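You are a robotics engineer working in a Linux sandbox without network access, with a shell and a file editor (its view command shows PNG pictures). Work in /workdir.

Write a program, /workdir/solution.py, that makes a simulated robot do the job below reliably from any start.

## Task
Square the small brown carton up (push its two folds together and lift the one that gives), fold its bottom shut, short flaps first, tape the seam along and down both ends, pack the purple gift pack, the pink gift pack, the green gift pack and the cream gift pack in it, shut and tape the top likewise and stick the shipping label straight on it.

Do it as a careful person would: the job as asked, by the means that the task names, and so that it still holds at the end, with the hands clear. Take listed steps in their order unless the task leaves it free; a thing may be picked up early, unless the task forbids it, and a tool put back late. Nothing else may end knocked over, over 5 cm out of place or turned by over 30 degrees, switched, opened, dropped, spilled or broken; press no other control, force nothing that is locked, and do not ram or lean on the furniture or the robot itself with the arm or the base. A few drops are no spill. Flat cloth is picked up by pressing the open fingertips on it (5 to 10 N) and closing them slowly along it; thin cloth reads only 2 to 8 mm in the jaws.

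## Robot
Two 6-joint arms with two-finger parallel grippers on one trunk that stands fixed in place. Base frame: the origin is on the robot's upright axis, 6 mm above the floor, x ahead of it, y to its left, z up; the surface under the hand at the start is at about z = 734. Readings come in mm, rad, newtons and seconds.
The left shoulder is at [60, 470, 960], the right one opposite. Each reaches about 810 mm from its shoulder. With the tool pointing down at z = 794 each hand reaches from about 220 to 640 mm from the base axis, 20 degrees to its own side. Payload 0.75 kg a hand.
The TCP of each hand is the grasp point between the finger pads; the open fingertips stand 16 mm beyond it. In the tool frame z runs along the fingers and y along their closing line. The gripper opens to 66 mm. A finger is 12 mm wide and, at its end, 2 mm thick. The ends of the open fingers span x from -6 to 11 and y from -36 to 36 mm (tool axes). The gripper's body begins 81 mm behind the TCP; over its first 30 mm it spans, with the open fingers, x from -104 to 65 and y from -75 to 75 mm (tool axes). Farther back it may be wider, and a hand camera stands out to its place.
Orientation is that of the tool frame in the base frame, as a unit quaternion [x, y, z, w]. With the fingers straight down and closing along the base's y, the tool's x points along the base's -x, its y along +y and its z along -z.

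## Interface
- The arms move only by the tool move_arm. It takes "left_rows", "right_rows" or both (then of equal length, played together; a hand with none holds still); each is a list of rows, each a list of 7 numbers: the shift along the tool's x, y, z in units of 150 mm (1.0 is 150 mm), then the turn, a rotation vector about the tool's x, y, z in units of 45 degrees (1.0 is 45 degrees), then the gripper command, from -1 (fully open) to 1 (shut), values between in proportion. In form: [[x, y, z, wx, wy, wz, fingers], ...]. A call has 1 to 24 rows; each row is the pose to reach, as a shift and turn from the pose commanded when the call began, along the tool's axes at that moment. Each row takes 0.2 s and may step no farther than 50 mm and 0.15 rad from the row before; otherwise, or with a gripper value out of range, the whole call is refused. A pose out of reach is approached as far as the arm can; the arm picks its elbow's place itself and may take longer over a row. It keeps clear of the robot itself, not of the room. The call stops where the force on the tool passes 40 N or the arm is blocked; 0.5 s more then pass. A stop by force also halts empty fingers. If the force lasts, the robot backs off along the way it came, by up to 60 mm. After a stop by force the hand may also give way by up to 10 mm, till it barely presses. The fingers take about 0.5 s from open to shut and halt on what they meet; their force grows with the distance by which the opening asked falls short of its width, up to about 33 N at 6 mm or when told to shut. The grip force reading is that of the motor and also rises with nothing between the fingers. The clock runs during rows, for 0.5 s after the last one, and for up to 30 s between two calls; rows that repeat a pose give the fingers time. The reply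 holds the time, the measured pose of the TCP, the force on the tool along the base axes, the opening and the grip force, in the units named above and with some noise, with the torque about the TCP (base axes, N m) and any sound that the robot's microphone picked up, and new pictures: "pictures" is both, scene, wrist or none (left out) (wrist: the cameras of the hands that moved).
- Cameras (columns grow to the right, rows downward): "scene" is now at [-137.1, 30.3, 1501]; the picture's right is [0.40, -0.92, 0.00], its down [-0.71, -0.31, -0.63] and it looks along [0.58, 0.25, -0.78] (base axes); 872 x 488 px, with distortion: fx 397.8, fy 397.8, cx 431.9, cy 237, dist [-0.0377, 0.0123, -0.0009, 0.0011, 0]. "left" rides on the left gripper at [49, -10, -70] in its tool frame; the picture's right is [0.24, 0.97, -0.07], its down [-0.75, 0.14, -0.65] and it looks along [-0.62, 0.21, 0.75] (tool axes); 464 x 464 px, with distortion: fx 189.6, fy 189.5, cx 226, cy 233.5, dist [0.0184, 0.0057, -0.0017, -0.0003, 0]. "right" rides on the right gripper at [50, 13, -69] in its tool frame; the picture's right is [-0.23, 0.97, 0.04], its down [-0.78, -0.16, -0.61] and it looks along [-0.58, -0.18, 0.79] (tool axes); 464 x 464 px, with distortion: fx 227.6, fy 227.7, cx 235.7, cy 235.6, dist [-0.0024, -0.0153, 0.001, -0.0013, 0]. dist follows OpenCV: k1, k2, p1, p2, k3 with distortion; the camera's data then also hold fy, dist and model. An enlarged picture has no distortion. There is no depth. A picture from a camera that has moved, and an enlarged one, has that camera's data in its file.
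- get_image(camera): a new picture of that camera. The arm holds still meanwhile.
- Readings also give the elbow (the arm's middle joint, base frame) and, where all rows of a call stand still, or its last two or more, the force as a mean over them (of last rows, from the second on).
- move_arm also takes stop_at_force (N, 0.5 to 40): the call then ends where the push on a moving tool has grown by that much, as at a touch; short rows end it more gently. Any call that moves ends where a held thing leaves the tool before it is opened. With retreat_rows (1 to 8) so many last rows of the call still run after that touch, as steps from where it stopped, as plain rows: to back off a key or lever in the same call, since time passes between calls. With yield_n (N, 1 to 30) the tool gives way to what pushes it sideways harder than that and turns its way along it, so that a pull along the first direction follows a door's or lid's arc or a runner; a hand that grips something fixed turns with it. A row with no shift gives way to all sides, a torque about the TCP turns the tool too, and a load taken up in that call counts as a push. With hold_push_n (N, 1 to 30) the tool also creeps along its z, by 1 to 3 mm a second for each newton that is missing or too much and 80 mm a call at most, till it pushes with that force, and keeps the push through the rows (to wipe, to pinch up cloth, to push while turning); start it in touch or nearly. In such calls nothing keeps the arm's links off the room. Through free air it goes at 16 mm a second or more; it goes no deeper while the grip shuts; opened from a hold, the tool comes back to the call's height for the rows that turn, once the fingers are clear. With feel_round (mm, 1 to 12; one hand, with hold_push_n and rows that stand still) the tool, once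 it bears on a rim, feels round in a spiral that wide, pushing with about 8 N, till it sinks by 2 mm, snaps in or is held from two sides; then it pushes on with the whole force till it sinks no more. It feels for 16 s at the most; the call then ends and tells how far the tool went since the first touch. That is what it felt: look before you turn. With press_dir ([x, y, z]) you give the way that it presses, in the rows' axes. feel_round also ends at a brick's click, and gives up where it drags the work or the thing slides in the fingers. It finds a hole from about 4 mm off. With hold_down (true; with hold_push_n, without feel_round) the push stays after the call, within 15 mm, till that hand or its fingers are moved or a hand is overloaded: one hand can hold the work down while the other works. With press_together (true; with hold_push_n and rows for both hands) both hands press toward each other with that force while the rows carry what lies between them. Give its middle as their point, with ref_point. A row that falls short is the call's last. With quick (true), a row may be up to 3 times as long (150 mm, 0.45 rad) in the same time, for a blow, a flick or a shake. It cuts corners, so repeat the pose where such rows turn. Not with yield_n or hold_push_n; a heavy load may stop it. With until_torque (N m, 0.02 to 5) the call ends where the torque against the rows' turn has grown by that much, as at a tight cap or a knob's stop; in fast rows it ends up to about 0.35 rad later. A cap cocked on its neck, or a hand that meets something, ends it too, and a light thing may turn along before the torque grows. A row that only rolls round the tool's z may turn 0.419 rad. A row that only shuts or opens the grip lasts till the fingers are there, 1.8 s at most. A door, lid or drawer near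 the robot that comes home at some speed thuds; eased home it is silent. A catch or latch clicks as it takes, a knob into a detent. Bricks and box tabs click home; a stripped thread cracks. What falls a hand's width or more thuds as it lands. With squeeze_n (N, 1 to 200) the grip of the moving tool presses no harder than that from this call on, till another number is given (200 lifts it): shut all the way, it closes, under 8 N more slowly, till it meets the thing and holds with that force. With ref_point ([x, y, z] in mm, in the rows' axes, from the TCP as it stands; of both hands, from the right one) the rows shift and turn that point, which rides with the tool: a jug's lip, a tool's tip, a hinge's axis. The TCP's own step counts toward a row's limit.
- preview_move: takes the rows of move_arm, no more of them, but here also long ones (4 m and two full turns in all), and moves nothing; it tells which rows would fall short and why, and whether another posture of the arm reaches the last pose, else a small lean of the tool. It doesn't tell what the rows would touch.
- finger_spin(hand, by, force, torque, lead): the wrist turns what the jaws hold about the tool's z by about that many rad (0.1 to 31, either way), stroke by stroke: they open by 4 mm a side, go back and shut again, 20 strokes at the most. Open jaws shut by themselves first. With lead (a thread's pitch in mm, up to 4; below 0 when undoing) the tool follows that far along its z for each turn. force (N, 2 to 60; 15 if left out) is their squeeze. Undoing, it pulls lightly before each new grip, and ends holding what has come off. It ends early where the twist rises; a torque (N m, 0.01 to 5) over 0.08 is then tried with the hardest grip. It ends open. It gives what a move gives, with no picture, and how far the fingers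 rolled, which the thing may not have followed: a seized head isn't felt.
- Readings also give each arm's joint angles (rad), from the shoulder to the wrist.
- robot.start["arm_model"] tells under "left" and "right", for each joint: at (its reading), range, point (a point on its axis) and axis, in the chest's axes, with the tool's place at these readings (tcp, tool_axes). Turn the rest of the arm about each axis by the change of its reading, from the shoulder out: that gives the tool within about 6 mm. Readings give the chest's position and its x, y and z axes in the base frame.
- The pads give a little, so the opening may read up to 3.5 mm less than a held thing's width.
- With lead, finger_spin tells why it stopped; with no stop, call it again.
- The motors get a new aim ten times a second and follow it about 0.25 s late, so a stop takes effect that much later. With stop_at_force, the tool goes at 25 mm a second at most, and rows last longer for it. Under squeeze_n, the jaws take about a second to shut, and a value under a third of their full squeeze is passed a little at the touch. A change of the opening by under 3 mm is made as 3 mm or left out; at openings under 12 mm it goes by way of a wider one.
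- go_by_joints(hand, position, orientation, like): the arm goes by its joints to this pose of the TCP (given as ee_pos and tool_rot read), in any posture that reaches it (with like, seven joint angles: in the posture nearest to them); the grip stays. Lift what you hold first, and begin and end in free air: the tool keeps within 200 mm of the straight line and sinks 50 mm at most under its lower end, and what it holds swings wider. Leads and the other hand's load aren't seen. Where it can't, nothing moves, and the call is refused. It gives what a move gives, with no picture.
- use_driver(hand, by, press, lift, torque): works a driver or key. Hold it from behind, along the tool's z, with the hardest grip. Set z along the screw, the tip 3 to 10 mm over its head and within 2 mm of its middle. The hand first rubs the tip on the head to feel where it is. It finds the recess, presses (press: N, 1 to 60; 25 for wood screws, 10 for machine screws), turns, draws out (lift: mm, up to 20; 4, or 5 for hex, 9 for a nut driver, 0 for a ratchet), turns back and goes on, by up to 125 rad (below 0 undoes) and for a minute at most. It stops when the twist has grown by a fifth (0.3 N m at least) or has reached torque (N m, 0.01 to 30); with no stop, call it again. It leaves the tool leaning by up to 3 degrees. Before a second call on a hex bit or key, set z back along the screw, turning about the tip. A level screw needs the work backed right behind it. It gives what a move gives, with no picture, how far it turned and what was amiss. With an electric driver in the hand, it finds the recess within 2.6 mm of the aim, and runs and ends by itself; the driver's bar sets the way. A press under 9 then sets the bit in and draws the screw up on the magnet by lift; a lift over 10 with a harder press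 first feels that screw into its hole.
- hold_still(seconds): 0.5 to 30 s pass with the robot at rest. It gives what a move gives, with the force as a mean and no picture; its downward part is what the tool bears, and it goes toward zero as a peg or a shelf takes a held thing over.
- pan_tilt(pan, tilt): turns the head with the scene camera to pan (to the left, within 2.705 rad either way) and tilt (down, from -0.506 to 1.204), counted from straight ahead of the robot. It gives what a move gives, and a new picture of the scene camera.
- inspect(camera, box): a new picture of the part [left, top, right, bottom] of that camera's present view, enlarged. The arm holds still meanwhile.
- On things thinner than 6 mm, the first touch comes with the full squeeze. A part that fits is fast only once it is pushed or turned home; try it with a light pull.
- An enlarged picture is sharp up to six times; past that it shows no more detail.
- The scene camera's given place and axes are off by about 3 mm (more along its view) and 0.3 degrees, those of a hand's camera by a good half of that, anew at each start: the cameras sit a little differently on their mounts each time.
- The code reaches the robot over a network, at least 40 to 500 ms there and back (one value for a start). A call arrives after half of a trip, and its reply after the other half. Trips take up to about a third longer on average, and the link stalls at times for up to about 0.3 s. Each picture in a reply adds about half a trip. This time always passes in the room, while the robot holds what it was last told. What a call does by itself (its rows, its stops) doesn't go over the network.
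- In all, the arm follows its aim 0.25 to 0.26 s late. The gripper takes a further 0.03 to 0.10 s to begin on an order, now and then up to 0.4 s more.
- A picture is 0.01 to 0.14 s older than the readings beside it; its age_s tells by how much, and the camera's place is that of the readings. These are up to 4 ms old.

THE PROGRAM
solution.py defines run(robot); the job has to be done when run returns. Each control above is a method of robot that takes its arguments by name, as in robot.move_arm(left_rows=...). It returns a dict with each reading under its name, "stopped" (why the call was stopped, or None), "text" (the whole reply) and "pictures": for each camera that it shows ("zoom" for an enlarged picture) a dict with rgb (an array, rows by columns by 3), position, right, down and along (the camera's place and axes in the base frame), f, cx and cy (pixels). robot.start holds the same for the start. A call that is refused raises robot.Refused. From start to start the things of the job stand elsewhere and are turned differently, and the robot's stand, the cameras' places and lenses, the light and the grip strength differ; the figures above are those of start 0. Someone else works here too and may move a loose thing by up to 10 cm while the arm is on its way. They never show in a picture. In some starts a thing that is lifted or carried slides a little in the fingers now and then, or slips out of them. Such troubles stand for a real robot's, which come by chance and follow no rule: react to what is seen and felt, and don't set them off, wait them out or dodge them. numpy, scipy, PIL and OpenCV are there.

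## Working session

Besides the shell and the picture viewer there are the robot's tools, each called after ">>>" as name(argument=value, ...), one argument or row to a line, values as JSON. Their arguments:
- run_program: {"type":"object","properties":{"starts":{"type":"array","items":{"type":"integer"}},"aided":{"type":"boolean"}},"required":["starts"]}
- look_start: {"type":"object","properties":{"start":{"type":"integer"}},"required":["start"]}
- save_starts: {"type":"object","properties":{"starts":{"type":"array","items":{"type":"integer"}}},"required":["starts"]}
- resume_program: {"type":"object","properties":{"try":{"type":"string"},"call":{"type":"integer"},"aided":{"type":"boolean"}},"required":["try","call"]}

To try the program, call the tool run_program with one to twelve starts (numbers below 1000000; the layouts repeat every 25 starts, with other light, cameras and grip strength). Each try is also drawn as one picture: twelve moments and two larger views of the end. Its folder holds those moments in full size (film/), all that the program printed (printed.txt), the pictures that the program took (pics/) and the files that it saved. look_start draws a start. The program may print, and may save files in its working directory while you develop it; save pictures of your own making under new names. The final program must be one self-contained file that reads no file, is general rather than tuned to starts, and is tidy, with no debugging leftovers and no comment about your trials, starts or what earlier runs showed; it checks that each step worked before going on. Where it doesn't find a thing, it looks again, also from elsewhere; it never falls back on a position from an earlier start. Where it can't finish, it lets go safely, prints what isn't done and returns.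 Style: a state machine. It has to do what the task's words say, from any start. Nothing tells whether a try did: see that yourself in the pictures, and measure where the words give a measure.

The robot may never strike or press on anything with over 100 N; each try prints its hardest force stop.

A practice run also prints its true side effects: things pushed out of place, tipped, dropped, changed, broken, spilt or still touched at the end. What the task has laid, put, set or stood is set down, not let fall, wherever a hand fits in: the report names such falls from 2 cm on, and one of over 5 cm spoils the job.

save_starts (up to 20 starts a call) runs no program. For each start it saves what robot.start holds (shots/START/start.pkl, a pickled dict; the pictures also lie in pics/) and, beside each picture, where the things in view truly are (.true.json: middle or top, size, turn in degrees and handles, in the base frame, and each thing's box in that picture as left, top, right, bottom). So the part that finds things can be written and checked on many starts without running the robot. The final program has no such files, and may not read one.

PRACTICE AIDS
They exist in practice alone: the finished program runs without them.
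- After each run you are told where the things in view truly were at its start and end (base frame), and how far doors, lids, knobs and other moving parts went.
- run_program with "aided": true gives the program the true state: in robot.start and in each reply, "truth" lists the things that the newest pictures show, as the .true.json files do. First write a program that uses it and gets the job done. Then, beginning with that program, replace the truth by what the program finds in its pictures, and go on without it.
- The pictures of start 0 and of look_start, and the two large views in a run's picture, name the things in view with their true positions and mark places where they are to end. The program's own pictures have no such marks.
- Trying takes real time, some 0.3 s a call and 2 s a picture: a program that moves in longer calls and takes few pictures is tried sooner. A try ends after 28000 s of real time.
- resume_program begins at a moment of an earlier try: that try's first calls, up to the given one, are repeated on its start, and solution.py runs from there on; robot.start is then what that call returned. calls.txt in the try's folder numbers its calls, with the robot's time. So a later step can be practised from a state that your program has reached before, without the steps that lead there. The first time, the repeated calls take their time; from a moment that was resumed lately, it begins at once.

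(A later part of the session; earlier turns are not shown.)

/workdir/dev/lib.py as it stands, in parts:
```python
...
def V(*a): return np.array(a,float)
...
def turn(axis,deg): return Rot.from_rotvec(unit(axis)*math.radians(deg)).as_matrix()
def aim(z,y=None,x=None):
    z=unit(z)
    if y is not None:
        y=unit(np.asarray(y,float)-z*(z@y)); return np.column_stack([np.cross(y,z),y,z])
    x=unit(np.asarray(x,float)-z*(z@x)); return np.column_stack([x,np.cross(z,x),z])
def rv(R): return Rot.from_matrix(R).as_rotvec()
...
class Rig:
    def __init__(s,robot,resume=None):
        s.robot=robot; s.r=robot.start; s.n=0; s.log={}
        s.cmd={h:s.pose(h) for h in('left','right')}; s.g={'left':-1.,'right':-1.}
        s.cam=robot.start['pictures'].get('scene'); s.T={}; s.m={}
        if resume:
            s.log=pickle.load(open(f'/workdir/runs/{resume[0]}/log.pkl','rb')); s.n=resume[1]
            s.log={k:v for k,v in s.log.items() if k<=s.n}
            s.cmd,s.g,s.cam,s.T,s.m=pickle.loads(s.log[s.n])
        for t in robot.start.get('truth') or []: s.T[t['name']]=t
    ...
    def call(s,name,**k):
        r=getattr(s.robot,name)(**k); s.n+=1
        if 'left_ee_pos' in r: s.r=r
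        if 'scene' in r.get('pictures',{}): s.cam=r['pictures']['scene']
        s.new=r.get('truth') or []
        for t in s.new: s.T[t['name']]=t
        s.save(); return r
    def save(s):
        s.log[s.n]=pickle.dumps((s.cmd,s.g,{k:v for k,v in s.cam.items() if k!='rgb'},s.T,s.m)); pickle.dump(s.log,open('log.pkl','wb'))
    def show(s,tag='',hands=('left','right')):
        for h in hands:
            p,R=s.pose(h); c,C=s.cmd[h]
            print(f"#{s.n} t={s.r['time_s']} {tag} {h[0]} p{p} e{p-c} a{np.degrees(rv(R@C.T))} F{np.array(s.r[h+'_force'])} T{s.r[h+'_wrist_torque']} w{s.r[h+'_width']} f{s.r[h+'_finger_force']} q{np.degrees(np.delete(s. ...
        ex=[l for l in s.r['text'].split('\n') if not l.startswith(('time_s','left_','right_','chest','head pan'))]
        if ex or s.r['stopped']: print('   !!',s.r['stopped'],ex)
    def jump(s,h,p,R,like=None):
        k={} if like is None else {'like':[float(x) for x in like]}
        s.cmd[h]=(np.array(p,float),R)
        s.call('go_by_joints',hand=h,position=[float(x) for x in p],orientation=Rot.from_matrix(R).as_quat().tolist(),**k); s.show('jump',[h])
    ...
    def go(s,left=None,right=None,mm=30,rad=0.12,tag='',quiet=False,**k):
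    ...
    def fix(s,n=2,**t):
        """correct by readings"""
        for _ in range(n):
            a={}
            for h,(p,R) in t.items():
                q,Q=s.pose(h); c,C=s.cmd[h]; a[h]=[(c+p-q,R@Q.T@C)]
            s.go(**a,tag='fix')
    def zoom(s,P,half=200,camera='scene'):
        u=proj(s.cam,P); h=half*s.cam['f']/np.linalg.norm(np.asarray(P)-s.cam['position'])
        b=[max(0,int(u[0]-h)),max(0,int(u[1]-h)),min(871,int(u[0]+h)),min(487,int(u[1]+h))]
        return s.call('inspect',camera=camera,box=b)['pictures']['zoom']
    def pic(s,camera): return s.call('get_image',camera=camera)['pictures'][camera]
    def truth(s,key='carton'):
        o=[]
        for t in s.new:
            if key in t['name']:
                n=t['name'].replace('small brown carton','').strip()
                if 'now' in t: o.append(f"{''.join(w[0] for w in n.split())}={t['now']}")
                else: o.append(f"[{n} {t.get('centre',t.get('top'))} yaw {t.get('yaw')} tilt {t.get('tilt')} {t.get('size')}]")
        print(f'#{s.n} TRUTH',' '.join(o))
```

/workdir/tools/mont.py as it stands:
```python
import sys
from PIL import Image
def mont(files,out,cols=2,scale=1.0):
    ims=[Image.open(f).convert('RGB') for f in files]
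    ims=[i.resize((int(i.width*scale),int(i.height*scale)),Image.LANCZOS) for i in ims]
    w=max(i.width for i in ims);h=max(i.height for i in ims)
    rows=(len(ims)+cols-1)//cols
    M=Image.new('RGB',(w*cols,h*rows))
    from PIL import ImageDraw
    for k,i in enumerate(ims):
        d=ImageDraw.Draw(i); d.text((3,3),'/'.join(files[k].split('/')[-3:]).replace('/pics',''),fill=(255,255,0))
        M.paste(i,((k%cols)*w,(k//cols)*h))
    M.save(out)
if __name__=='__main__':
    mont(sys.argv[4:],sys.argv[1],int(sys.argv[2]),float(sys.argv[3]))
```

View /workdir/v/a.png

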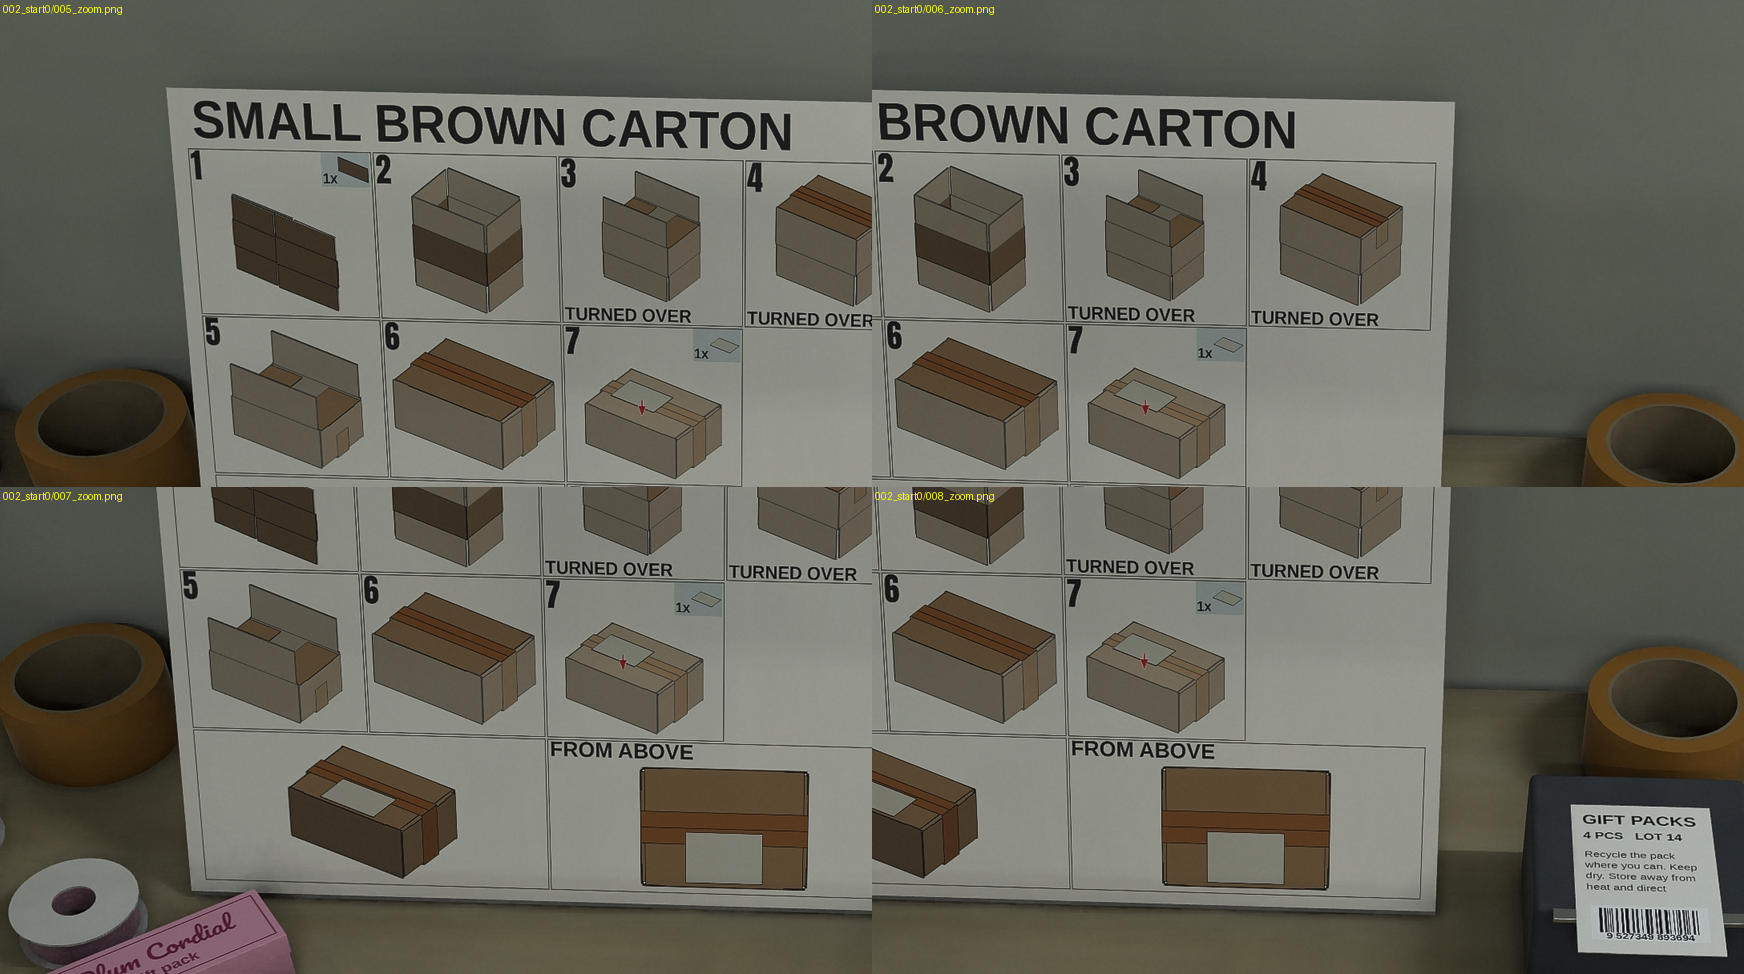

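```bash
cd /workdir; head -16 runs/003_start0/calls.txt; python3 tools/mont.py v/a.png 2 0.8 runs/003_start0/pics/*_zoom.png runs/003_start0/pics/013_right.png
```

```text
1 1.4 s pan_tilt
2 4.7 s go_by_joints
3 4.8 s inspect
4 8.3 s move_arm
5 8.5 s inspect
6 8.7 s inspect
7 10.0 s move_arm
8 10.1 s inspect
9 13.8 s move_arm
10 13.9 s inspect
11 14.1 s get_image
12 15.0 s move_arm
13 15.9 s move_arm
14 16.7 s move_arm
15 17.6 s move_arm
16 18.4 s move_arm
```

View /workdir/v/a.png

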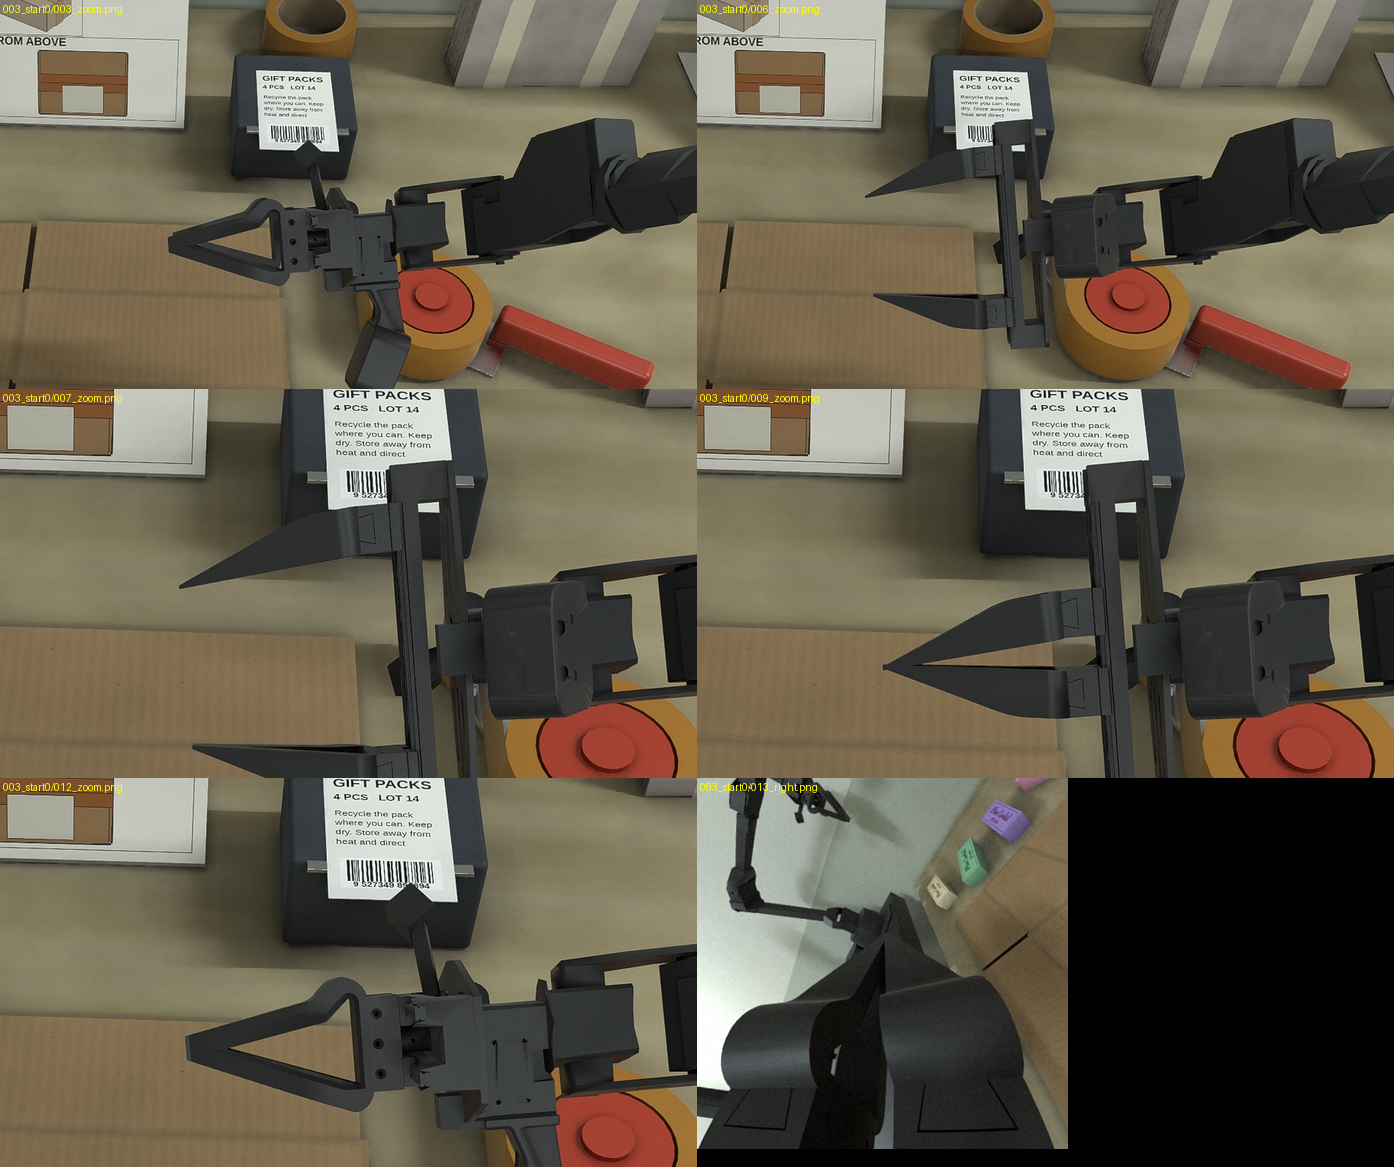

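```bash
cd /workdir; python3 - <<'E'
import re
s=open('dev/lib.py').read()
s=s.replace("        s.robot=robot; s.r=robot.start; s.n=0; s.log={}\n","        s.robot=robot; s.r=robot.start; s.n=0; s.log={}; sys.stdout=open('out.txt','w',buffering=1); os.makedirs('my',exist_ok=True)\n")
s=s.replace("'chest','head pan'))","'chest','head pan','left joints allow','right joints allow'))")
s=s.replace("        s.new=r.get('truth')","""        for n,c in r.get('pictures',{}).items():
            Image.fromarray(c['rgb']).save(f'my/{s.n:03d}_{n}.png'); json.dump({a:(b.tolist() if hasattr(b,'tolist') else b) for a,b in c.items() if a!='rgb'},open(f'my/{s.n:03d}_{n}.json','w'))
        s.new=r.get('truth')""")
open('dev/lib.py','w').write(s)
E
cat > tools/v.sh <<'E'
#!/bin/bash
# v.sh cols scale [glob...]  montage of the newest run's own pictures
cd /workdir; R=${R:-$(ls -d runs/*_start* | tail -1)}; c=$1; sc=$2; shift; shift
if [ $# = 0 ]; then f=$(ls $R/my/*.png); else f=""; for a in "$@"; do f="$f $(ls $R/my/$a*.png)"; done; fi
rm -f v/a.png; python3 tools/mont.py v/a.png $c $sc $f
E
cat > tools/o.sh <<'E'
#!/bin/bash
cd /workdir; R=${R:-$(ls -d runs/*_start* | tail -1)}; cat $R/out.txt
E
chmod +x tools/*.sh
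cat > solution.py <<'E'
import sys; sys.path.insert(0,'/workdir/dev')
from lib import *
def run(robot):
    s=Rig(robot)
    s.call('pan_tilt',pan=0,tilt=0.9)
    c=V(398,157,734); u=turn(Z,88)@X; v=np.cross(u,Z)
    A=c+120*u; B=c-120*u; C=B-170*u
    def RL(t): return aim(-Z*math.cos(math.radians(t))-u*math.sin(math.radians(t)),x=-u)
    def RR(t): return aim(-Z*math.cos(math.radians(t))+u*math.sin(math.radians(t)),x=u)
    pl=A+u*35+Z*20; pr=C-u*35+Z*20
    s.go(left=[(pl+Z*120,RL(30))],right=[(pr+Z*120,RR(30))])
    s.go(left=[(pl+Z*10,)],right=[(pr+Z*10,)])
    s.fix(2,left=(pl,RL(30)),right=(pr,RR(30)))
    s.zoom(B,200); s.truth(); s.pic('left'); s.pic('right')
    dl=s.cmd['left'][0]-pl; dr=s.cmd['right'][0]-pr
    s.go(left=[(pl+dl-u*22,)],right=[(pr+dr+u*22,)],mm=5)
    s.zoom(B,200); s.truth()
    for th in (20,45,70,90):
        sh=-u*th
        Cn=B+170*(-u*math.cos(math.radians(th))+Z*math.sin(math.radians(th)))
        s.go(left=[(pl+dl-u*22+sh,RL(30+th/6))],right=[(Cn-u*13+Z*(20-th/3)+dr+sh,RR(30+th/6))],mm=10)
        s.zoom(B+Z*80,200); s.truth()
    s.go(right=[(s.cmd['right'][0]-u*130,)],mm=10)
    s.zoom(B+Z*80,200); s.truth()
    s.call('hold_still',seconds=10)
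    s.zoom(B+Z*80,200); s.truth()
E
```

```text
(no output)
```

>>> run_program(
  starts=[0],
  aided=true,
)

```text
start 0: the program ran to its end; ended at 35 s after 22 calls; force stops 1, the hardest at 42 N; side effects: pack green is still touched; picture: runs/004_start0/film.png
truly, at the start (base frame, mm): small brown carton middle [398.0, 157.0, 735.0], turned -92.0 degrees; purple gift pack middle [483.0, 373.0, 751.0], turned -100.0 degrees; small brown carton inside top [354.0, 159.0, 822.0], turned -92.0 degrees; pink gift pack middle [607.0, 362.0, 751.0], turned -56.0 degrees; green gift pack middle [389.0, 376.0, 751.0], turned 70.0 degrees; cream gift pack middle [292.0, 419.0, 751.0], turned 89.0 degrees; shipping label middle [625.0, -158.0, 809.0], turned -92.0 degrees; small brown carton back bottom flap middle [297.0, -9.0, 745.0], turned to 0.0 degrees (shut 90.0, open 0.0); small brown carton back wall middle [391.0, -13.0, 745.0], turned to 178.0 degrees (shut 90.0, open 0.0); small brown carton front bottom flap middle [305.0, 161.0, 735.0], turned to 0.0 degrees (shut 90.0, open 0.0); small brown carton left bottom flap middle [310.0, 196.0, 742.0], turned to 0.0 degrees (shut 90.0, open 0.0); small brown carton back top flap middle [485.0, -17.0, 745.0], turned to 0.0 degrees (shut 90.0, open 0.0); small brown carton left wall middle [400.0, 192.0, 742.0], turned to 2.0 degrees (shut 90.0, open 0.0); small brown carton front top flap middle [492.0, 153.0, 735.0], turned to 0.0 degrees (shut 90.0, open 0.0); small brown carton left top flap middle [490.0, 188.0, 742.0], turned to 0.0 degrees (shut 90.0, open 0.0); red tape gun middle [396.0, -294.0, 763.0], turned 60.0 degrees
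truly, at the end (base frame, mm): small brown carton middle [403.0, 88.0, 735.0], turned -90.0 degrees; purple gift pack middle [483.0, 365.0, 751.0], turned -94.0 degrees; small brown carton inside top [358.0, 88.0, 822.0], turned -90.0 degrees; pink gift pack middle [607.0, 362.0, 751.0], turned -56.0 degrees; green gift pack middle [385.0, 270.0, 770.0], turned 74.0 degrees; cream gift pack middle [292.0, 419.0, 751.0], turned 89.0 degrees; shipping label middle [625.0, -158.0, 809.0], turned -92.0 degrees; small brown carton left wall middle [403.0, 123.0, 742.0], turned to 2.0 degrees (shut 90.0, open 0.0); small brown carton left top flap middle [493.0, 124.0, 742.0], turned to 0.0 degrees (shut 90.0, open 0.0); small brown carton left bottom flap middle [313.0, 123.0, 742.0], turned to 0.0 degrees (shut 90.0, open 0.0); small brown carton front top flap middle [497.0, 88.0, 735.0], turned to 0.0 degrees (shut 90.0, open 0.0); red tape gun middle [394.0, -299.0, 763.0], turned 56.0 degrees; small brown carton front bottom flap middle [309.0, 88.0, 735.0], turned to 0.0 degrees (shut 90.0, open 0.0); small brown carton right bottom flap middle [314.0, -117.0, 738.0], turned to -0.0 degrees (shut 90.0, open 0.0); small brown carton back wall middle [404.0, -82.0, 745.0], turned to 178.0 degrees (shut 90.0, open 0.0); small brown carton back bottom flap middle [310.0, -82.0, 745.0], turned to 0.0 degrees (shut 90.0, open 0.0)
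truly, parts that move: small brown carton back bottom flap turns from 90 (shut) to 0 (open) degrees: 0 at the start, 0 to 0 on the way, 0 at the end; small brown carton back wall turns from 90 (shut) to 0 (open) degrees: 178 at the start, 178 to 178 on the way, 178 at the end; small brown carton front bottom flap turns from 90 (shut) to 0 (open) degrees: 0 at the start, 0 to 0 on the way, 0 at the end; small brown carton left bottom flap turns from 90 (shut) to 0 (open) degrees: 0 at the start, 0 to 0 on the way, 0 at the end; small brown carton back top flap turns from 90 (shut) to 0 (open) degrees: 0 at the start, 0 to 0 on the way, 0 at the end; small brown carton left wall turns from 90 (shut) to 0 (open) degrees: 2 at the start, 2 to 2 on the way, 2 at the end; small brown carton front top flap turns from 90 (shut) to 0 (open) degrees: 0 at the start, 0 to 0 on the way, 0 at the end; small brown carton left top flap turns from 90 (shut) to 0 (open) degrees: 0 at the start, 0 to 0 on the way, 0 at the end
```

```bash
cd /workdir; tools/o.sh; tools/v.sh 3 0.55
```

```text
#2 t=5.4  l p[405.7 313.6 878.3] e[2.3 1.7 4.3] a[ 0.2 -0.5 -0.3] F[1.5 0.7 3.2] T[0.02, 0.12, -0.12] w66.1 f0.1 q[  9  12 117  38  53  73]
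#2 t=5.4  r p[ 385.2 -166.1  867.9] e[-1.5  1.7 -6.1] a[0.  1.  0.2] F[ 4.1  2.  -1.6] T[-0.03, -0.02, 0.06] w66.1 f0.0 q[ 32  18 111  40  42  96]
#3 t=6.9  l p[409.4 310.7 775.9] e[ 6.  -1.2 11.9] a[-0.6 -1.1 -0. ] F[-3.4  2.5 17.6] T[-0.08, 0.06, -0.05] w65.8 f0.1 q[  9  27 120  52  40  54]
#3 t=6.9  r p[ 388.7 -163.4  772.6] e[2.  4.4 8.6] a[ 1.1 -0.2 -0.1] F[-0.2 -1.1  3.1] T[0.07, 0.1, 0.06] w66.1 f0.0 q[ 32  31 113  58  30  74]
#4 t=8.0 fix l p[414.1 307.5 775.3] e[16.7 -5.6 33.2] a[-2.3 -3.2  1.2] F[-0.8 -0.6  5.6] T[0.01, -0.17, 0.13] w66.1 f0.0 q[  9  28 120  54  39  53]
#4 t=8.0 fix r p[ 387.1 -165.   758.4] e[ 2.5  7.2 13. ] a[ 1.3 -0.8  0. ] F[-1.  -1.  -1.2] T[-0.04, -0.14, -0.07] w66.1 f0.1 q[ 32  33 113  60  29  72]
   !! stopped in row 1 (left hand): the force on the tool passed its limit at 42 N (the readings are from after the stop); the commanded pose is now the measured one ['stops so far: 1, the hardest at 42 N', 'stopped in row 1 (left hand): the force on the tool passed its limit at 42 N (the readings are from after the stop); the commanded pose is now the measured one']
#5 t=8.9 fix l p[413.2 308.1 775.1] e[ 9.8 -3.8 21.1] a[-1.5 -1.9  0.6] F[-3.8 -0.7 23.7] T[-0.16, 0.2, 0.01] w65.8 f0.1 q[  9  28 120  54  39  53]
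#5 t=8.9 fix r p[ 387.6 -165.4  758.8] e[0.9 2.4 4.8] a[ 0.5 -0.7  0.1] F[-0.9  1.4  1.3] T[-0.12, -0.13, 0.03] w66.1 f0.1 q[ 32  33 113  60  29  72]
   !! None ['stops so far: 1, the hardest at 42 N']
#6 TRUTH [ [398.0, 157.0, 735.0] yaw -92.0 tilt 0 [240.0, 101.0, 4.0]] [inside [354.0, 159.0, 822.0] yaw -92.0 tilt None [228.0, 158.0]] lw=2.0 rbf=-0.0 ltf=0.0 bw=178.0 lbf=0.0 bbf=0.0 btf=0.0 ftf=0.0
#9 t=11.6  l p[407.5 288.9 768.6] e[ 4.9 -1.  14.6] a[-0.9 -1.6 -0.2] F[-4.4  1.9 17.6] T[0.11, 0.23, -0.1] w66.1 f0.0 q[ 13  29 119  55  38  54]
#9 t=11.6  r p[ 389.6 -147.7  760.8] e[ 2.2 -1.9  6.8] a[ 0.6 -0.3 -0.2] F[-4.5 -4.   2.7] T[0.05, 0.08, -0.02] w66.1 f0.0 q[ 34  34 110  58  29  76]
   !! None ['stops so far: 1, the hardest at 42 N']
#10 TRUTH [ [398.0, 162.0, 736.0] yaw -92.0 tilt 0 [240.0, 101.0, 4.0]] [inside [354.0, 164.0, 823.0] yaw -92.0 tilt None [228.0, 158.0]] lw=2.0 rw=2.0 ltf=0.0 rbf=-0.0 bw=178.0 rtf=-0.0 lbf=0.0 ftf=0.0
#11 t=13.8  l p[410.6 277.2 768.9] e[ 8.7  7.3 14.9] a[ 0.1 -1.5  1. ] F[-3.8  9.8 22.8] T[0.73, 0.56, -0.2] w66.1 f0.0 q[ 14  30 119  59  38  52]
#11 t=13.8  r p[ 387.5 -155.4  798.9] e[ 0.4  0.2 -6.6] a[-0.2  0.5 -0. ] F[ 5.   3.7 -3.4] T[-0.04, -0.14, -0.04] w66.1 f0.0 q[ 32  28 112  56  33  78]
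   !! None ['stops so far: 1, the hardest at 42 N']
#12 TRUTH [ [400.0, 162.0, 735.0] yaw -93.0 tilt 0 [240.0, 101.0, 4.0]] [inside [355.0, 165.0, 822.0] yaw -93.0 tilt None [228.0, 158.0]] lw=2.0 ltf=0.0 rw=2.0 lbf=0.0 ftf=0.0 rbf=-0.0 bw=178.0 rtf=-0.0
#13 t=16.1  l p[410.  251.8 769.6] e[ 8.9  6.9 15.6] a[-0.3 -1.4  1.3] F[-4.3 10.2 23.5] T[0.7, 0.63, -0.23] w66.1 f0.0 q[ 15  31 118  67  40  48]
#13 t=16.1  r p[ 385.9 -146.2  849.6] e[-1.7 -5.2 -9.6] a[-0.8  1.1 -0.5] F[ 0.7 -0.4 -3.7] T[-0.07, -0.07, 0.01] w66.1 f0.1 q[ 32  22 112  55  38  83]
   !! None ['stops so far: 1, the hardest at 42 N']
#14 TRUTH [ [400.0, 142.0, 735.0] yaw -93.0 tilt 0 [240.0, 101.0, 4.0]] [inside [355.0, 144.0, 822.0] yaw -93.0 tilt None [228.0, 158.0]] lw=2.0 ltf=0.0 rw=2.0 lbf=0.0 ftf=0.0 bw=178.0 rbf=-0.0 fbf=0.0
#15 t=18.2  l p[409.  225.2 770.5] e[ 8.8  5.2 16.5] a[-0.5 -1.1  1.4] F[-3.5  9.6 21.7] T[0.63, 0.68, -0.23] w66.1 f0.1 q[ 18  33 117  73  42  44]
#15 t=18.2  r p[ 387.6 -109.3  878.7] e[ -1.3  -5.3 -11.7] a[-0.9  1.4 -0.3] F[ 1.  -0.4 -3.8] T[-0.01, 0.03, 0.1] w66.1 f0.0 q[ 35  21 107  56  39  87]
   !! None ['stops so far: 1, the hardest at 42 N']
#16 TRUTH [ [400.0, 113.0, 735.0] yaw -92.0 tilt 0 [240.0, 101.0, 4.0]] [inside [355.0, 115.0, 822.0] yaw -92.0 tilt None [228.0, 158.0]] lw=2.0 ltf=0.0 lbf=0.0 rw=2.0 bw=178.0 ftf=0.0 rbf=-0.0 bbf=0.0 fbf=0.0
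#17 t=20.0  l p[409.1 205.2 770.6] e[ 9.6  5.2 16.6] a[-0.5 -0.8  1.5] F[-4.5 11.4 22.9] T[0.51, 0.69, -0.29] w66.1 f0.0 q[ 19  35 115  78  43  41]
#17 t=20.0  r p[390.7 -70.6 899.2] e[ 0.5 -4.7  5.2] a[-0.  -0.2  0.1] F[-5.2 -4.   1.3] T[-0.05, 0.07, 0.16] w66.1 f0.0 q[ 38  23 103  60  38  86]
   !! None ['stops so far: 1, the hardest at 42 N']
#18 TRUTH [ [403.0, 92.0, 735.0] yaw -90.0 tilt 0 [240.0, 101.0, 4.0]] [inside [358.0, 92.0, 822.0] yaw -90.0 tilt None [228.0, 158.0]] lw=2.0 ltf=0.0 lbf=0.0 ftf=0.0 bw=178.0 rw=2.0 fbf=0.0 bbf=0.0 rbf=-0.0
#19 t=23.7  r p[ 387.4 -195.   890.7] e[ 1.7  0.8 -3.3] a[ 0.   0.9 -0.3] F[ 6.4  3.  -3. ] T[0.0, -0.06, -0.15] w66.1 f0.0 q[ 22  14 119  63  46  69]
   !! None ['stops so far: 1, the hardest at 42 N']
#20 TRUTH [ [403.0, 90.0, 735.0] yaw -90.0 tilt 0 [240.0, 101.0, 4.0]] [inside [358.0, 90.0, 822.0] yaw -90.0 tilt None [228.0, 158.0]] lw=2.0 ltf=0.0 lbf=0.0 ftf=0.0 fbf=0.0 rw=2.0 rbf=-0.0 bw=178.0
#22 TRUTH [ [403.0, 88.0, 735.0] yaw -90.0 tilt 0 [240.0, 101.0, 4.0]] [inside [358.0, 88.0, 822.0] yaw -90.0 tilt None [228.0, 158.0]] lw=2.0 ltf=0.0 lbf=0.0 ftf=0.0 fbf=0.0 rw=2.0 rbf=-0.0 bw=178.0
```

View /workdir/v/a.png

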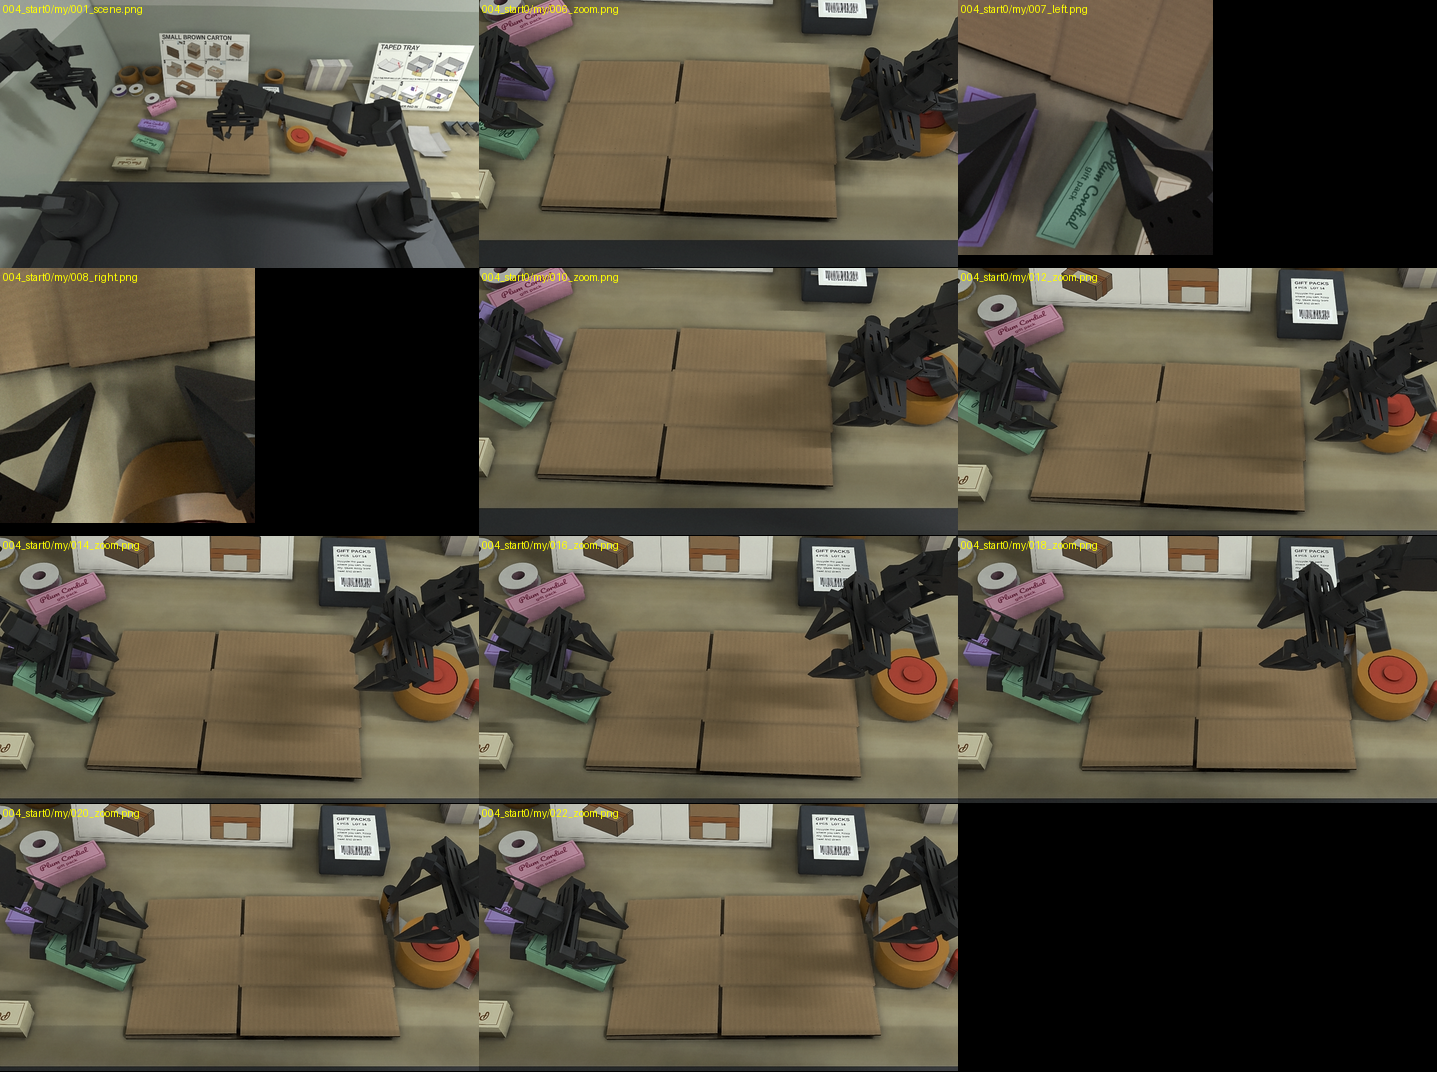

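```bash
cd /workdir; python3 - <<'E'
s=open('dev/lib.py').read()
a=s.index("            print(f\"#{s.n} t="); b=s.index("    def jump")
s=s[:a]+'''            I=lambda x:str(np.round(x).astype(int).tolist()).replace(' ','')
            print(f"#{s.n} {tag} {h[0]} p{I(p)} e{I(p-c)} a{I(np.degrees(rv(R@C.T)))} F{I(s.r[h+'_force'])} w{s.r[h+'_width']} q{I(np.degrees(np.delete(s.r[h+'_joint angles'],2)))}")
        ex=[l[:230] for l in s.r['text'].split('\\n') if not l.startswith(('time_s','left_','right_','chest','head pan','left joints allow','right joints allow','stops so far'))]
        if ex: print('   !!',ex)
'''+s[b:]
s=s.replace("s.go(**a,tag='fix')","s.go(**a,tag='fix',quiet=_<n-1)")
s=s.replace('''                else: o.append(f"[{n} {t.get('centre',t.get('top'))} yaw {t.get('yaw')} tilt {t.get('tilt')} {t.get('size')}]")''','''                elif n!='inside': o.insert(0,f"[{n} {t.get('centre')} yaw {t.get('yaw')} tilt {t.get('tilt')}]")''')
s=s.replace("' '.join(o))","' '.join(sorted(o)).replace('.0',''))")
open('dev/lib.py','w').write(s)
E
cat > solution.py <<'E'
import sys; sys.path.insert(0,'/workdir/dev')
from lib import *
cs=lambda d:math.cos(math.radians(d)); sn=lambda d:math.sin(math.radians(d))
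def run(robot):
    s=Rig(robot)
    s.call('pan_tilt',pan=0,tilt=0.9)
    c=V(378,60,736); u=turn(Z,81.2)@X; v=np.cross(u,Z)
    A=c+120*u; B=c-120*u; C=B-170*u
    def RL(t): return aim(-Z*cs(t)-u*sn(t),x=-u)
    def RR(t): return aim(-Z*cs(t)+u*sn(t),y=u)
    pl=A+u*28+Z*12; tip=V(0,-33,16); pr=C-u*14+Z*0-RR(35)@tip
    s.go(left=[(pl+Z*120,RL(25))],right=[(pr+Z*120,RR(35))],quiet=1)
    s.go(left=[(pl+Z*10,)],right=[(pr+Z*10,)])
    s.go(left=[(pl-Z*5,)],right=[(pr-Z*5,)],mm=5)
    s.go(left=[(pl-Z*12,)],right=[(pr-Z*15,)],mm=5)
    s.zoom(B,200); s.truth(); s.pic('left'); s.pic('right')
    pl=pl-Z*8-u*18; pr=pr-Z*8+u*22
    s.go(left=[(pl,)],right=[(pr,)],mm=5)
    s.zoom(B,200); s.truth()
    for th in (20,45,70,90):
        sh=-u*th*0.7
        Cn=B+170*(-u*cs(th)+Z*sn(th))
        R=RR(35+th/9)
        s.go(left=[(pl+sh,RL(25+th/3.5))],right=[(Cn+u*12-Z*(8+th/9)-R@tip+sh,R)],mm=10)
        s.zoom(B+Z*80,200); s.truth()
    s.go(right=[(s.cmd['right'][0]-u*130,)],mm=10)
    s.zoom(B+Z*80,200); s.truth()
E
```

```text
(no output)
```

>>> run_program(
  starts=[1],
  aided=true,
)

```text
start 1: the program ran to its end; ended at 28 s after 20 calls; force stops 2, the hardest at 57 N; side effects: the hand isn't clear of order carton; picture: runs/005_start1/film.png
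truly, at the start (base frame, mm): small brown carton middle [378.0, 60.0, 737.0], turned -99.0 degrees; purple gift pack middle [364.0, 347.0, 752.0], turned -127.0 degrees; small brown carton inside top [334.0, 67.0, 824.0], turned -99.0 degrees; pink gift pack middle [479.0, 327.0, 752.0], turned -82.0 degrees; green gift pack middle [597.0, 325.0, 752.0], turned -115.0 degrees; cream gift pack middle [710.0, 328.0, 752.0], turned -96.0 degrees; shipping label middle [672.0, -265.0, 811.0], turned -93.0 degrees; small brown carton back wall middle [352.0, -108.0, 747.0], turned to 178.0 degrees (shut 90.0, open 0.0); small brown carton back bottom flap middle [260.0, -94.0, 747.0], turned to 0.0 degrees (shut 90.0, open 0.0); small brown carton back top flap middle [445.0, -122.0, 747.0], turned to 0.0 degrees (shut 90.0, open 0.0); small brown carton left wall middle [383.0, 95.0, 744.0], turned to 2.0 degrees (shut 90.0, open 0.0); small brown carton front bottom flap middle [285.0, 74.0, 737.0], turned to 0.0 degrees (shut 90.0, open 0.0); small brown carton front top flap middle [471.0, 46.0, 737.0], turned to 0.0 degrees (shut 90.0, open 0.0); small brown carton left bottom flap middle [294.0, 108.0, 744.0], turned to 0.0 degrees (shut 90.0, open 0.0); small brown carton left top flap middle [472.0, 81.0, 744.0], turned to 0.0 degrees (shut 90.0, open 0.0); red tape gun middle [443.0, -438.0, 765.0], turned 4.0 degrees
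truly, at the end (base frame, mm): small brown carton middle [371.0, 8.0, 737.0], turned -96.0 degrees; purple gift pack middle [364.0, 347.0, 752.0], turned -127.0 degrees; small brown carton inside top [326.0, 13.0, 824.0], turned -96.0 degrees; pink gift pack middle [479.0, 327.0, 752.0], turned -82.0 degrees; green gift pack middle [597.0, 325.0, 752.0], turned -115.0 degrees; cream gift pack middle [710.0, 328.0, 752.0], turned -96.0 degrees; shipping label middle [672.0, -265.0, 811.0], turned -93.0 degrees; small brown carton left wall middle [374.0, 43.0, 744.0], turned to 2.0 degrees (shut 90.0, open 0.0); small brown carton left top flap middle [464.0, 34.0, 744.0], turned to 0.0 degrees (shut 90.0, open 0.0); small brown carton left bottom flap middle [285.0, 52.0, 744.0], turned to 0.0 degrees (shut 90.0, open 0.0); small brown carton front top flap middle [464.0, -1.0, 737.0], turned to 0.0 degrees (shut 90.0, open 0.0); small brown carton back wall middle [353.0, -161.0, 747.0], turned to 178.0 degrees (shut 90.0, open 0.0); small brown carton front bottom flap middle [277.0, 18.0, 737.0], turned to 0.0 degrees (shut 90.0, open 0.0); small brown carton right bottom flap middle [260.0, -187.0, 740.0], turned to -0.0 degrees (shut 90.0, open 0.0); small brown carton back bottom flap middle [260.0, -151.0, 747.0], turned to 0.0 degrees (shut 90.0, open 0.0); small brown carton back top flap middle [447.0, -170.0, 747.0], turned to 0.0 degrees (shut 90.0, open 0.0)
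truly, parts that move: small brown carton back wall turns from 90 (shut) to 0 (open) degrees: 178 at the start, 178 to 178 on the way, 178 at the end; small brown carton back bottom flap turns from 90 (shut) to 0 (open) degrees: 0 at the start, 0 to 0 on the way, 0 at the end; small brown carton back top flap turns from 90 (shut) to 0 (open) degrees: 0 at the start, 0 to 0 on the way, 0 at the end; small brown carton left wall turns from 90 (shut) to 0 (open) degrees: 2 at the start, 2 to 2 on the way, 2 at the end; small brown carton front bottom flap turns from 90 (shut) to 0 (open) degrees: 0 at the start, 0 to 0 on the way, 0 at the end; small brown carton front top flap turns from 90 (shut) to 0 (open) degrees: 0 at the start, 0 to 0 on the way, 0 at the end; small brown carton left bottom flap turns from 90 (shut) to 0 (open) degrees: 0 at the start, 0 to 0 on the way, 0 at the end; small brown carton left top flap turns from 90 (shut) to 0 (open) degrees: 0 at the start, 0 to 0 on the way, 0 at the end
```

```bash
cd /workdir; tools/o.sh; tools/v.sh 3 0.5
```

```text
#3  l p[402,207,763] e[1,0,5] a[0,-1,0] F[2,-1,2] w65.9 q[27,32,110,42,37,74]
#3  r p[335,-218,788] e[1,5,10] a[1,-1,0] F[0,1,2] w65.9 q[28,21,134,88,28,-45]
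#4  l p[399,208,749] e[-1,2,6] a[0,0,0] F[-10,7,11] w65.9 q[27,35,109,43,36,72]
#4  r p[333,-220,770] e[-1,3,7] a[1,0,0] F[-2,-2,3] w65.9 q[28,24,134,92,28,-50]
#5  l p[399,208,748] e[-1,2,12] a[0,0,0] F[0,1,7] w65.9 q[27,35,109,44,36,71]
#5  r p[334,-220,769] e[0,3,16] a[1,0,-1] F[-4,-5,10] w65.5 q[28,24,134,94,28,-52]
   !! ['stopped in row 2 (right hand): the force on the tool passed its limit at 50 N (the readings are from after the stop); the commanded pose is now the measured one']
#6 TRUTH [ [378, 60, 737] yaw -99 tilt 0] bbf=0 btf=0 bw=178 fbf=0 ftf=0 lbf=0 ltf=0 lw=2 rbf=-0
#9  l p[400,202,748] e[2,14,8] a[0,0,0] F[1,0,4] w65.9 q[27,35,109,44,36,72]
#9  r p[335,-220,769] e[-3,-19,9] a[0,0,-1] F[-3,-4,10] w65.9 q[28,24,134,95,28,-51]
   !! ['stopped in row 4 (right hand): the force on the tool passed its limit at 57 N (the readings are from after the stop); the commanded pose is now the measured one']
#10 TRUTH [ [378, 60, 737] yaw -99 tilt 0] bbf=0 btf=0 bw=178 lbf=0 ltf=0 lw=2 rbf=-0 rtf=-0 rw=2
#11  l p[400,176,748] e[4,2,8] a[0,-1,0] F[-4,3,8] w65.9 q[29,37,108,54,36,65]
#11  r p[334,-206,807] e[-3,-4,-10] a[-1,1,0] F[0,-1,-5] w65.9 q[30,17,132,78,28,-32]
#12 TRUTH [ [374, 44, 737] yaw -97 tilt 0] bbf=0 btf=0 bw=178 lbf=0 ltf=0 lw=2 rbf=-0 rtf=-0 rw=2
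#13  l p[398,160,748] e[5,3,8] a[0,-1,0] F[-3,5,8] w65.9 q[28,39,107,66,39,54]
#13  r p[337,-186,866] e[-4,-4,-11] a[-1,1,0] F[0,0,-5] w65.9 q[32,9,129,66,32,-15]
#14 TRUTH [ [372, 30, 737] yaw -96 tilt 0] bbf=0 bw=178 ftf=0 lbf=0 ltf=0 lw=2 rbf=-0 rtf=-0 rw=2
#15  l p[395,142,747] e[5,2,7] a[0,-1,0] F[-4,6,9] w65.9 q[28,42,107,76,43,45]
#15  r p[343,-144,902] e[-4,-5,-12] a[-1,1,0] F[-1,0,-4] w65.9 q[36,8,122,61,33,-3]
#16 TRUTH [ [370, 14, 737] yaw -96 tilt 0] bbf=0 bw=178 fbf=0 ftf=0 lbf=0 ltf=0 lw=2 rbf=-0 rw=2
#17  l p[400,135,753] e[12,9,13] a[1,-1,2] F[-9,17,32] w65.9 q[27,43,106,83,46,41]
#17  r p[349,-101,922] e[-4,-3,-1] a[0,0,1] F[-4,-5,1] w65.9 q[41,11,116,62,32,0]
#18 TRUTH [ [371, 8, 737] yaw -96 tilt 0] bbf=0 btf=0 bw=178 fbf=0 ftf=0 lbf=0 ltf=0 lw=2 rw=2
#19  r p[334,-225,916] e[0,1,-6] a[0,0,1] F[6,3,-2] w65.9 q[23,-1,133,65,42,-18]
#20 TRUTH [ [371, 8, 737] yaw -96 tilt 0] bbf=0 bw=178 fbf=0 ftf=0 lbf=0 ltf=0 lw=2 rbf=-0 rw=2
```

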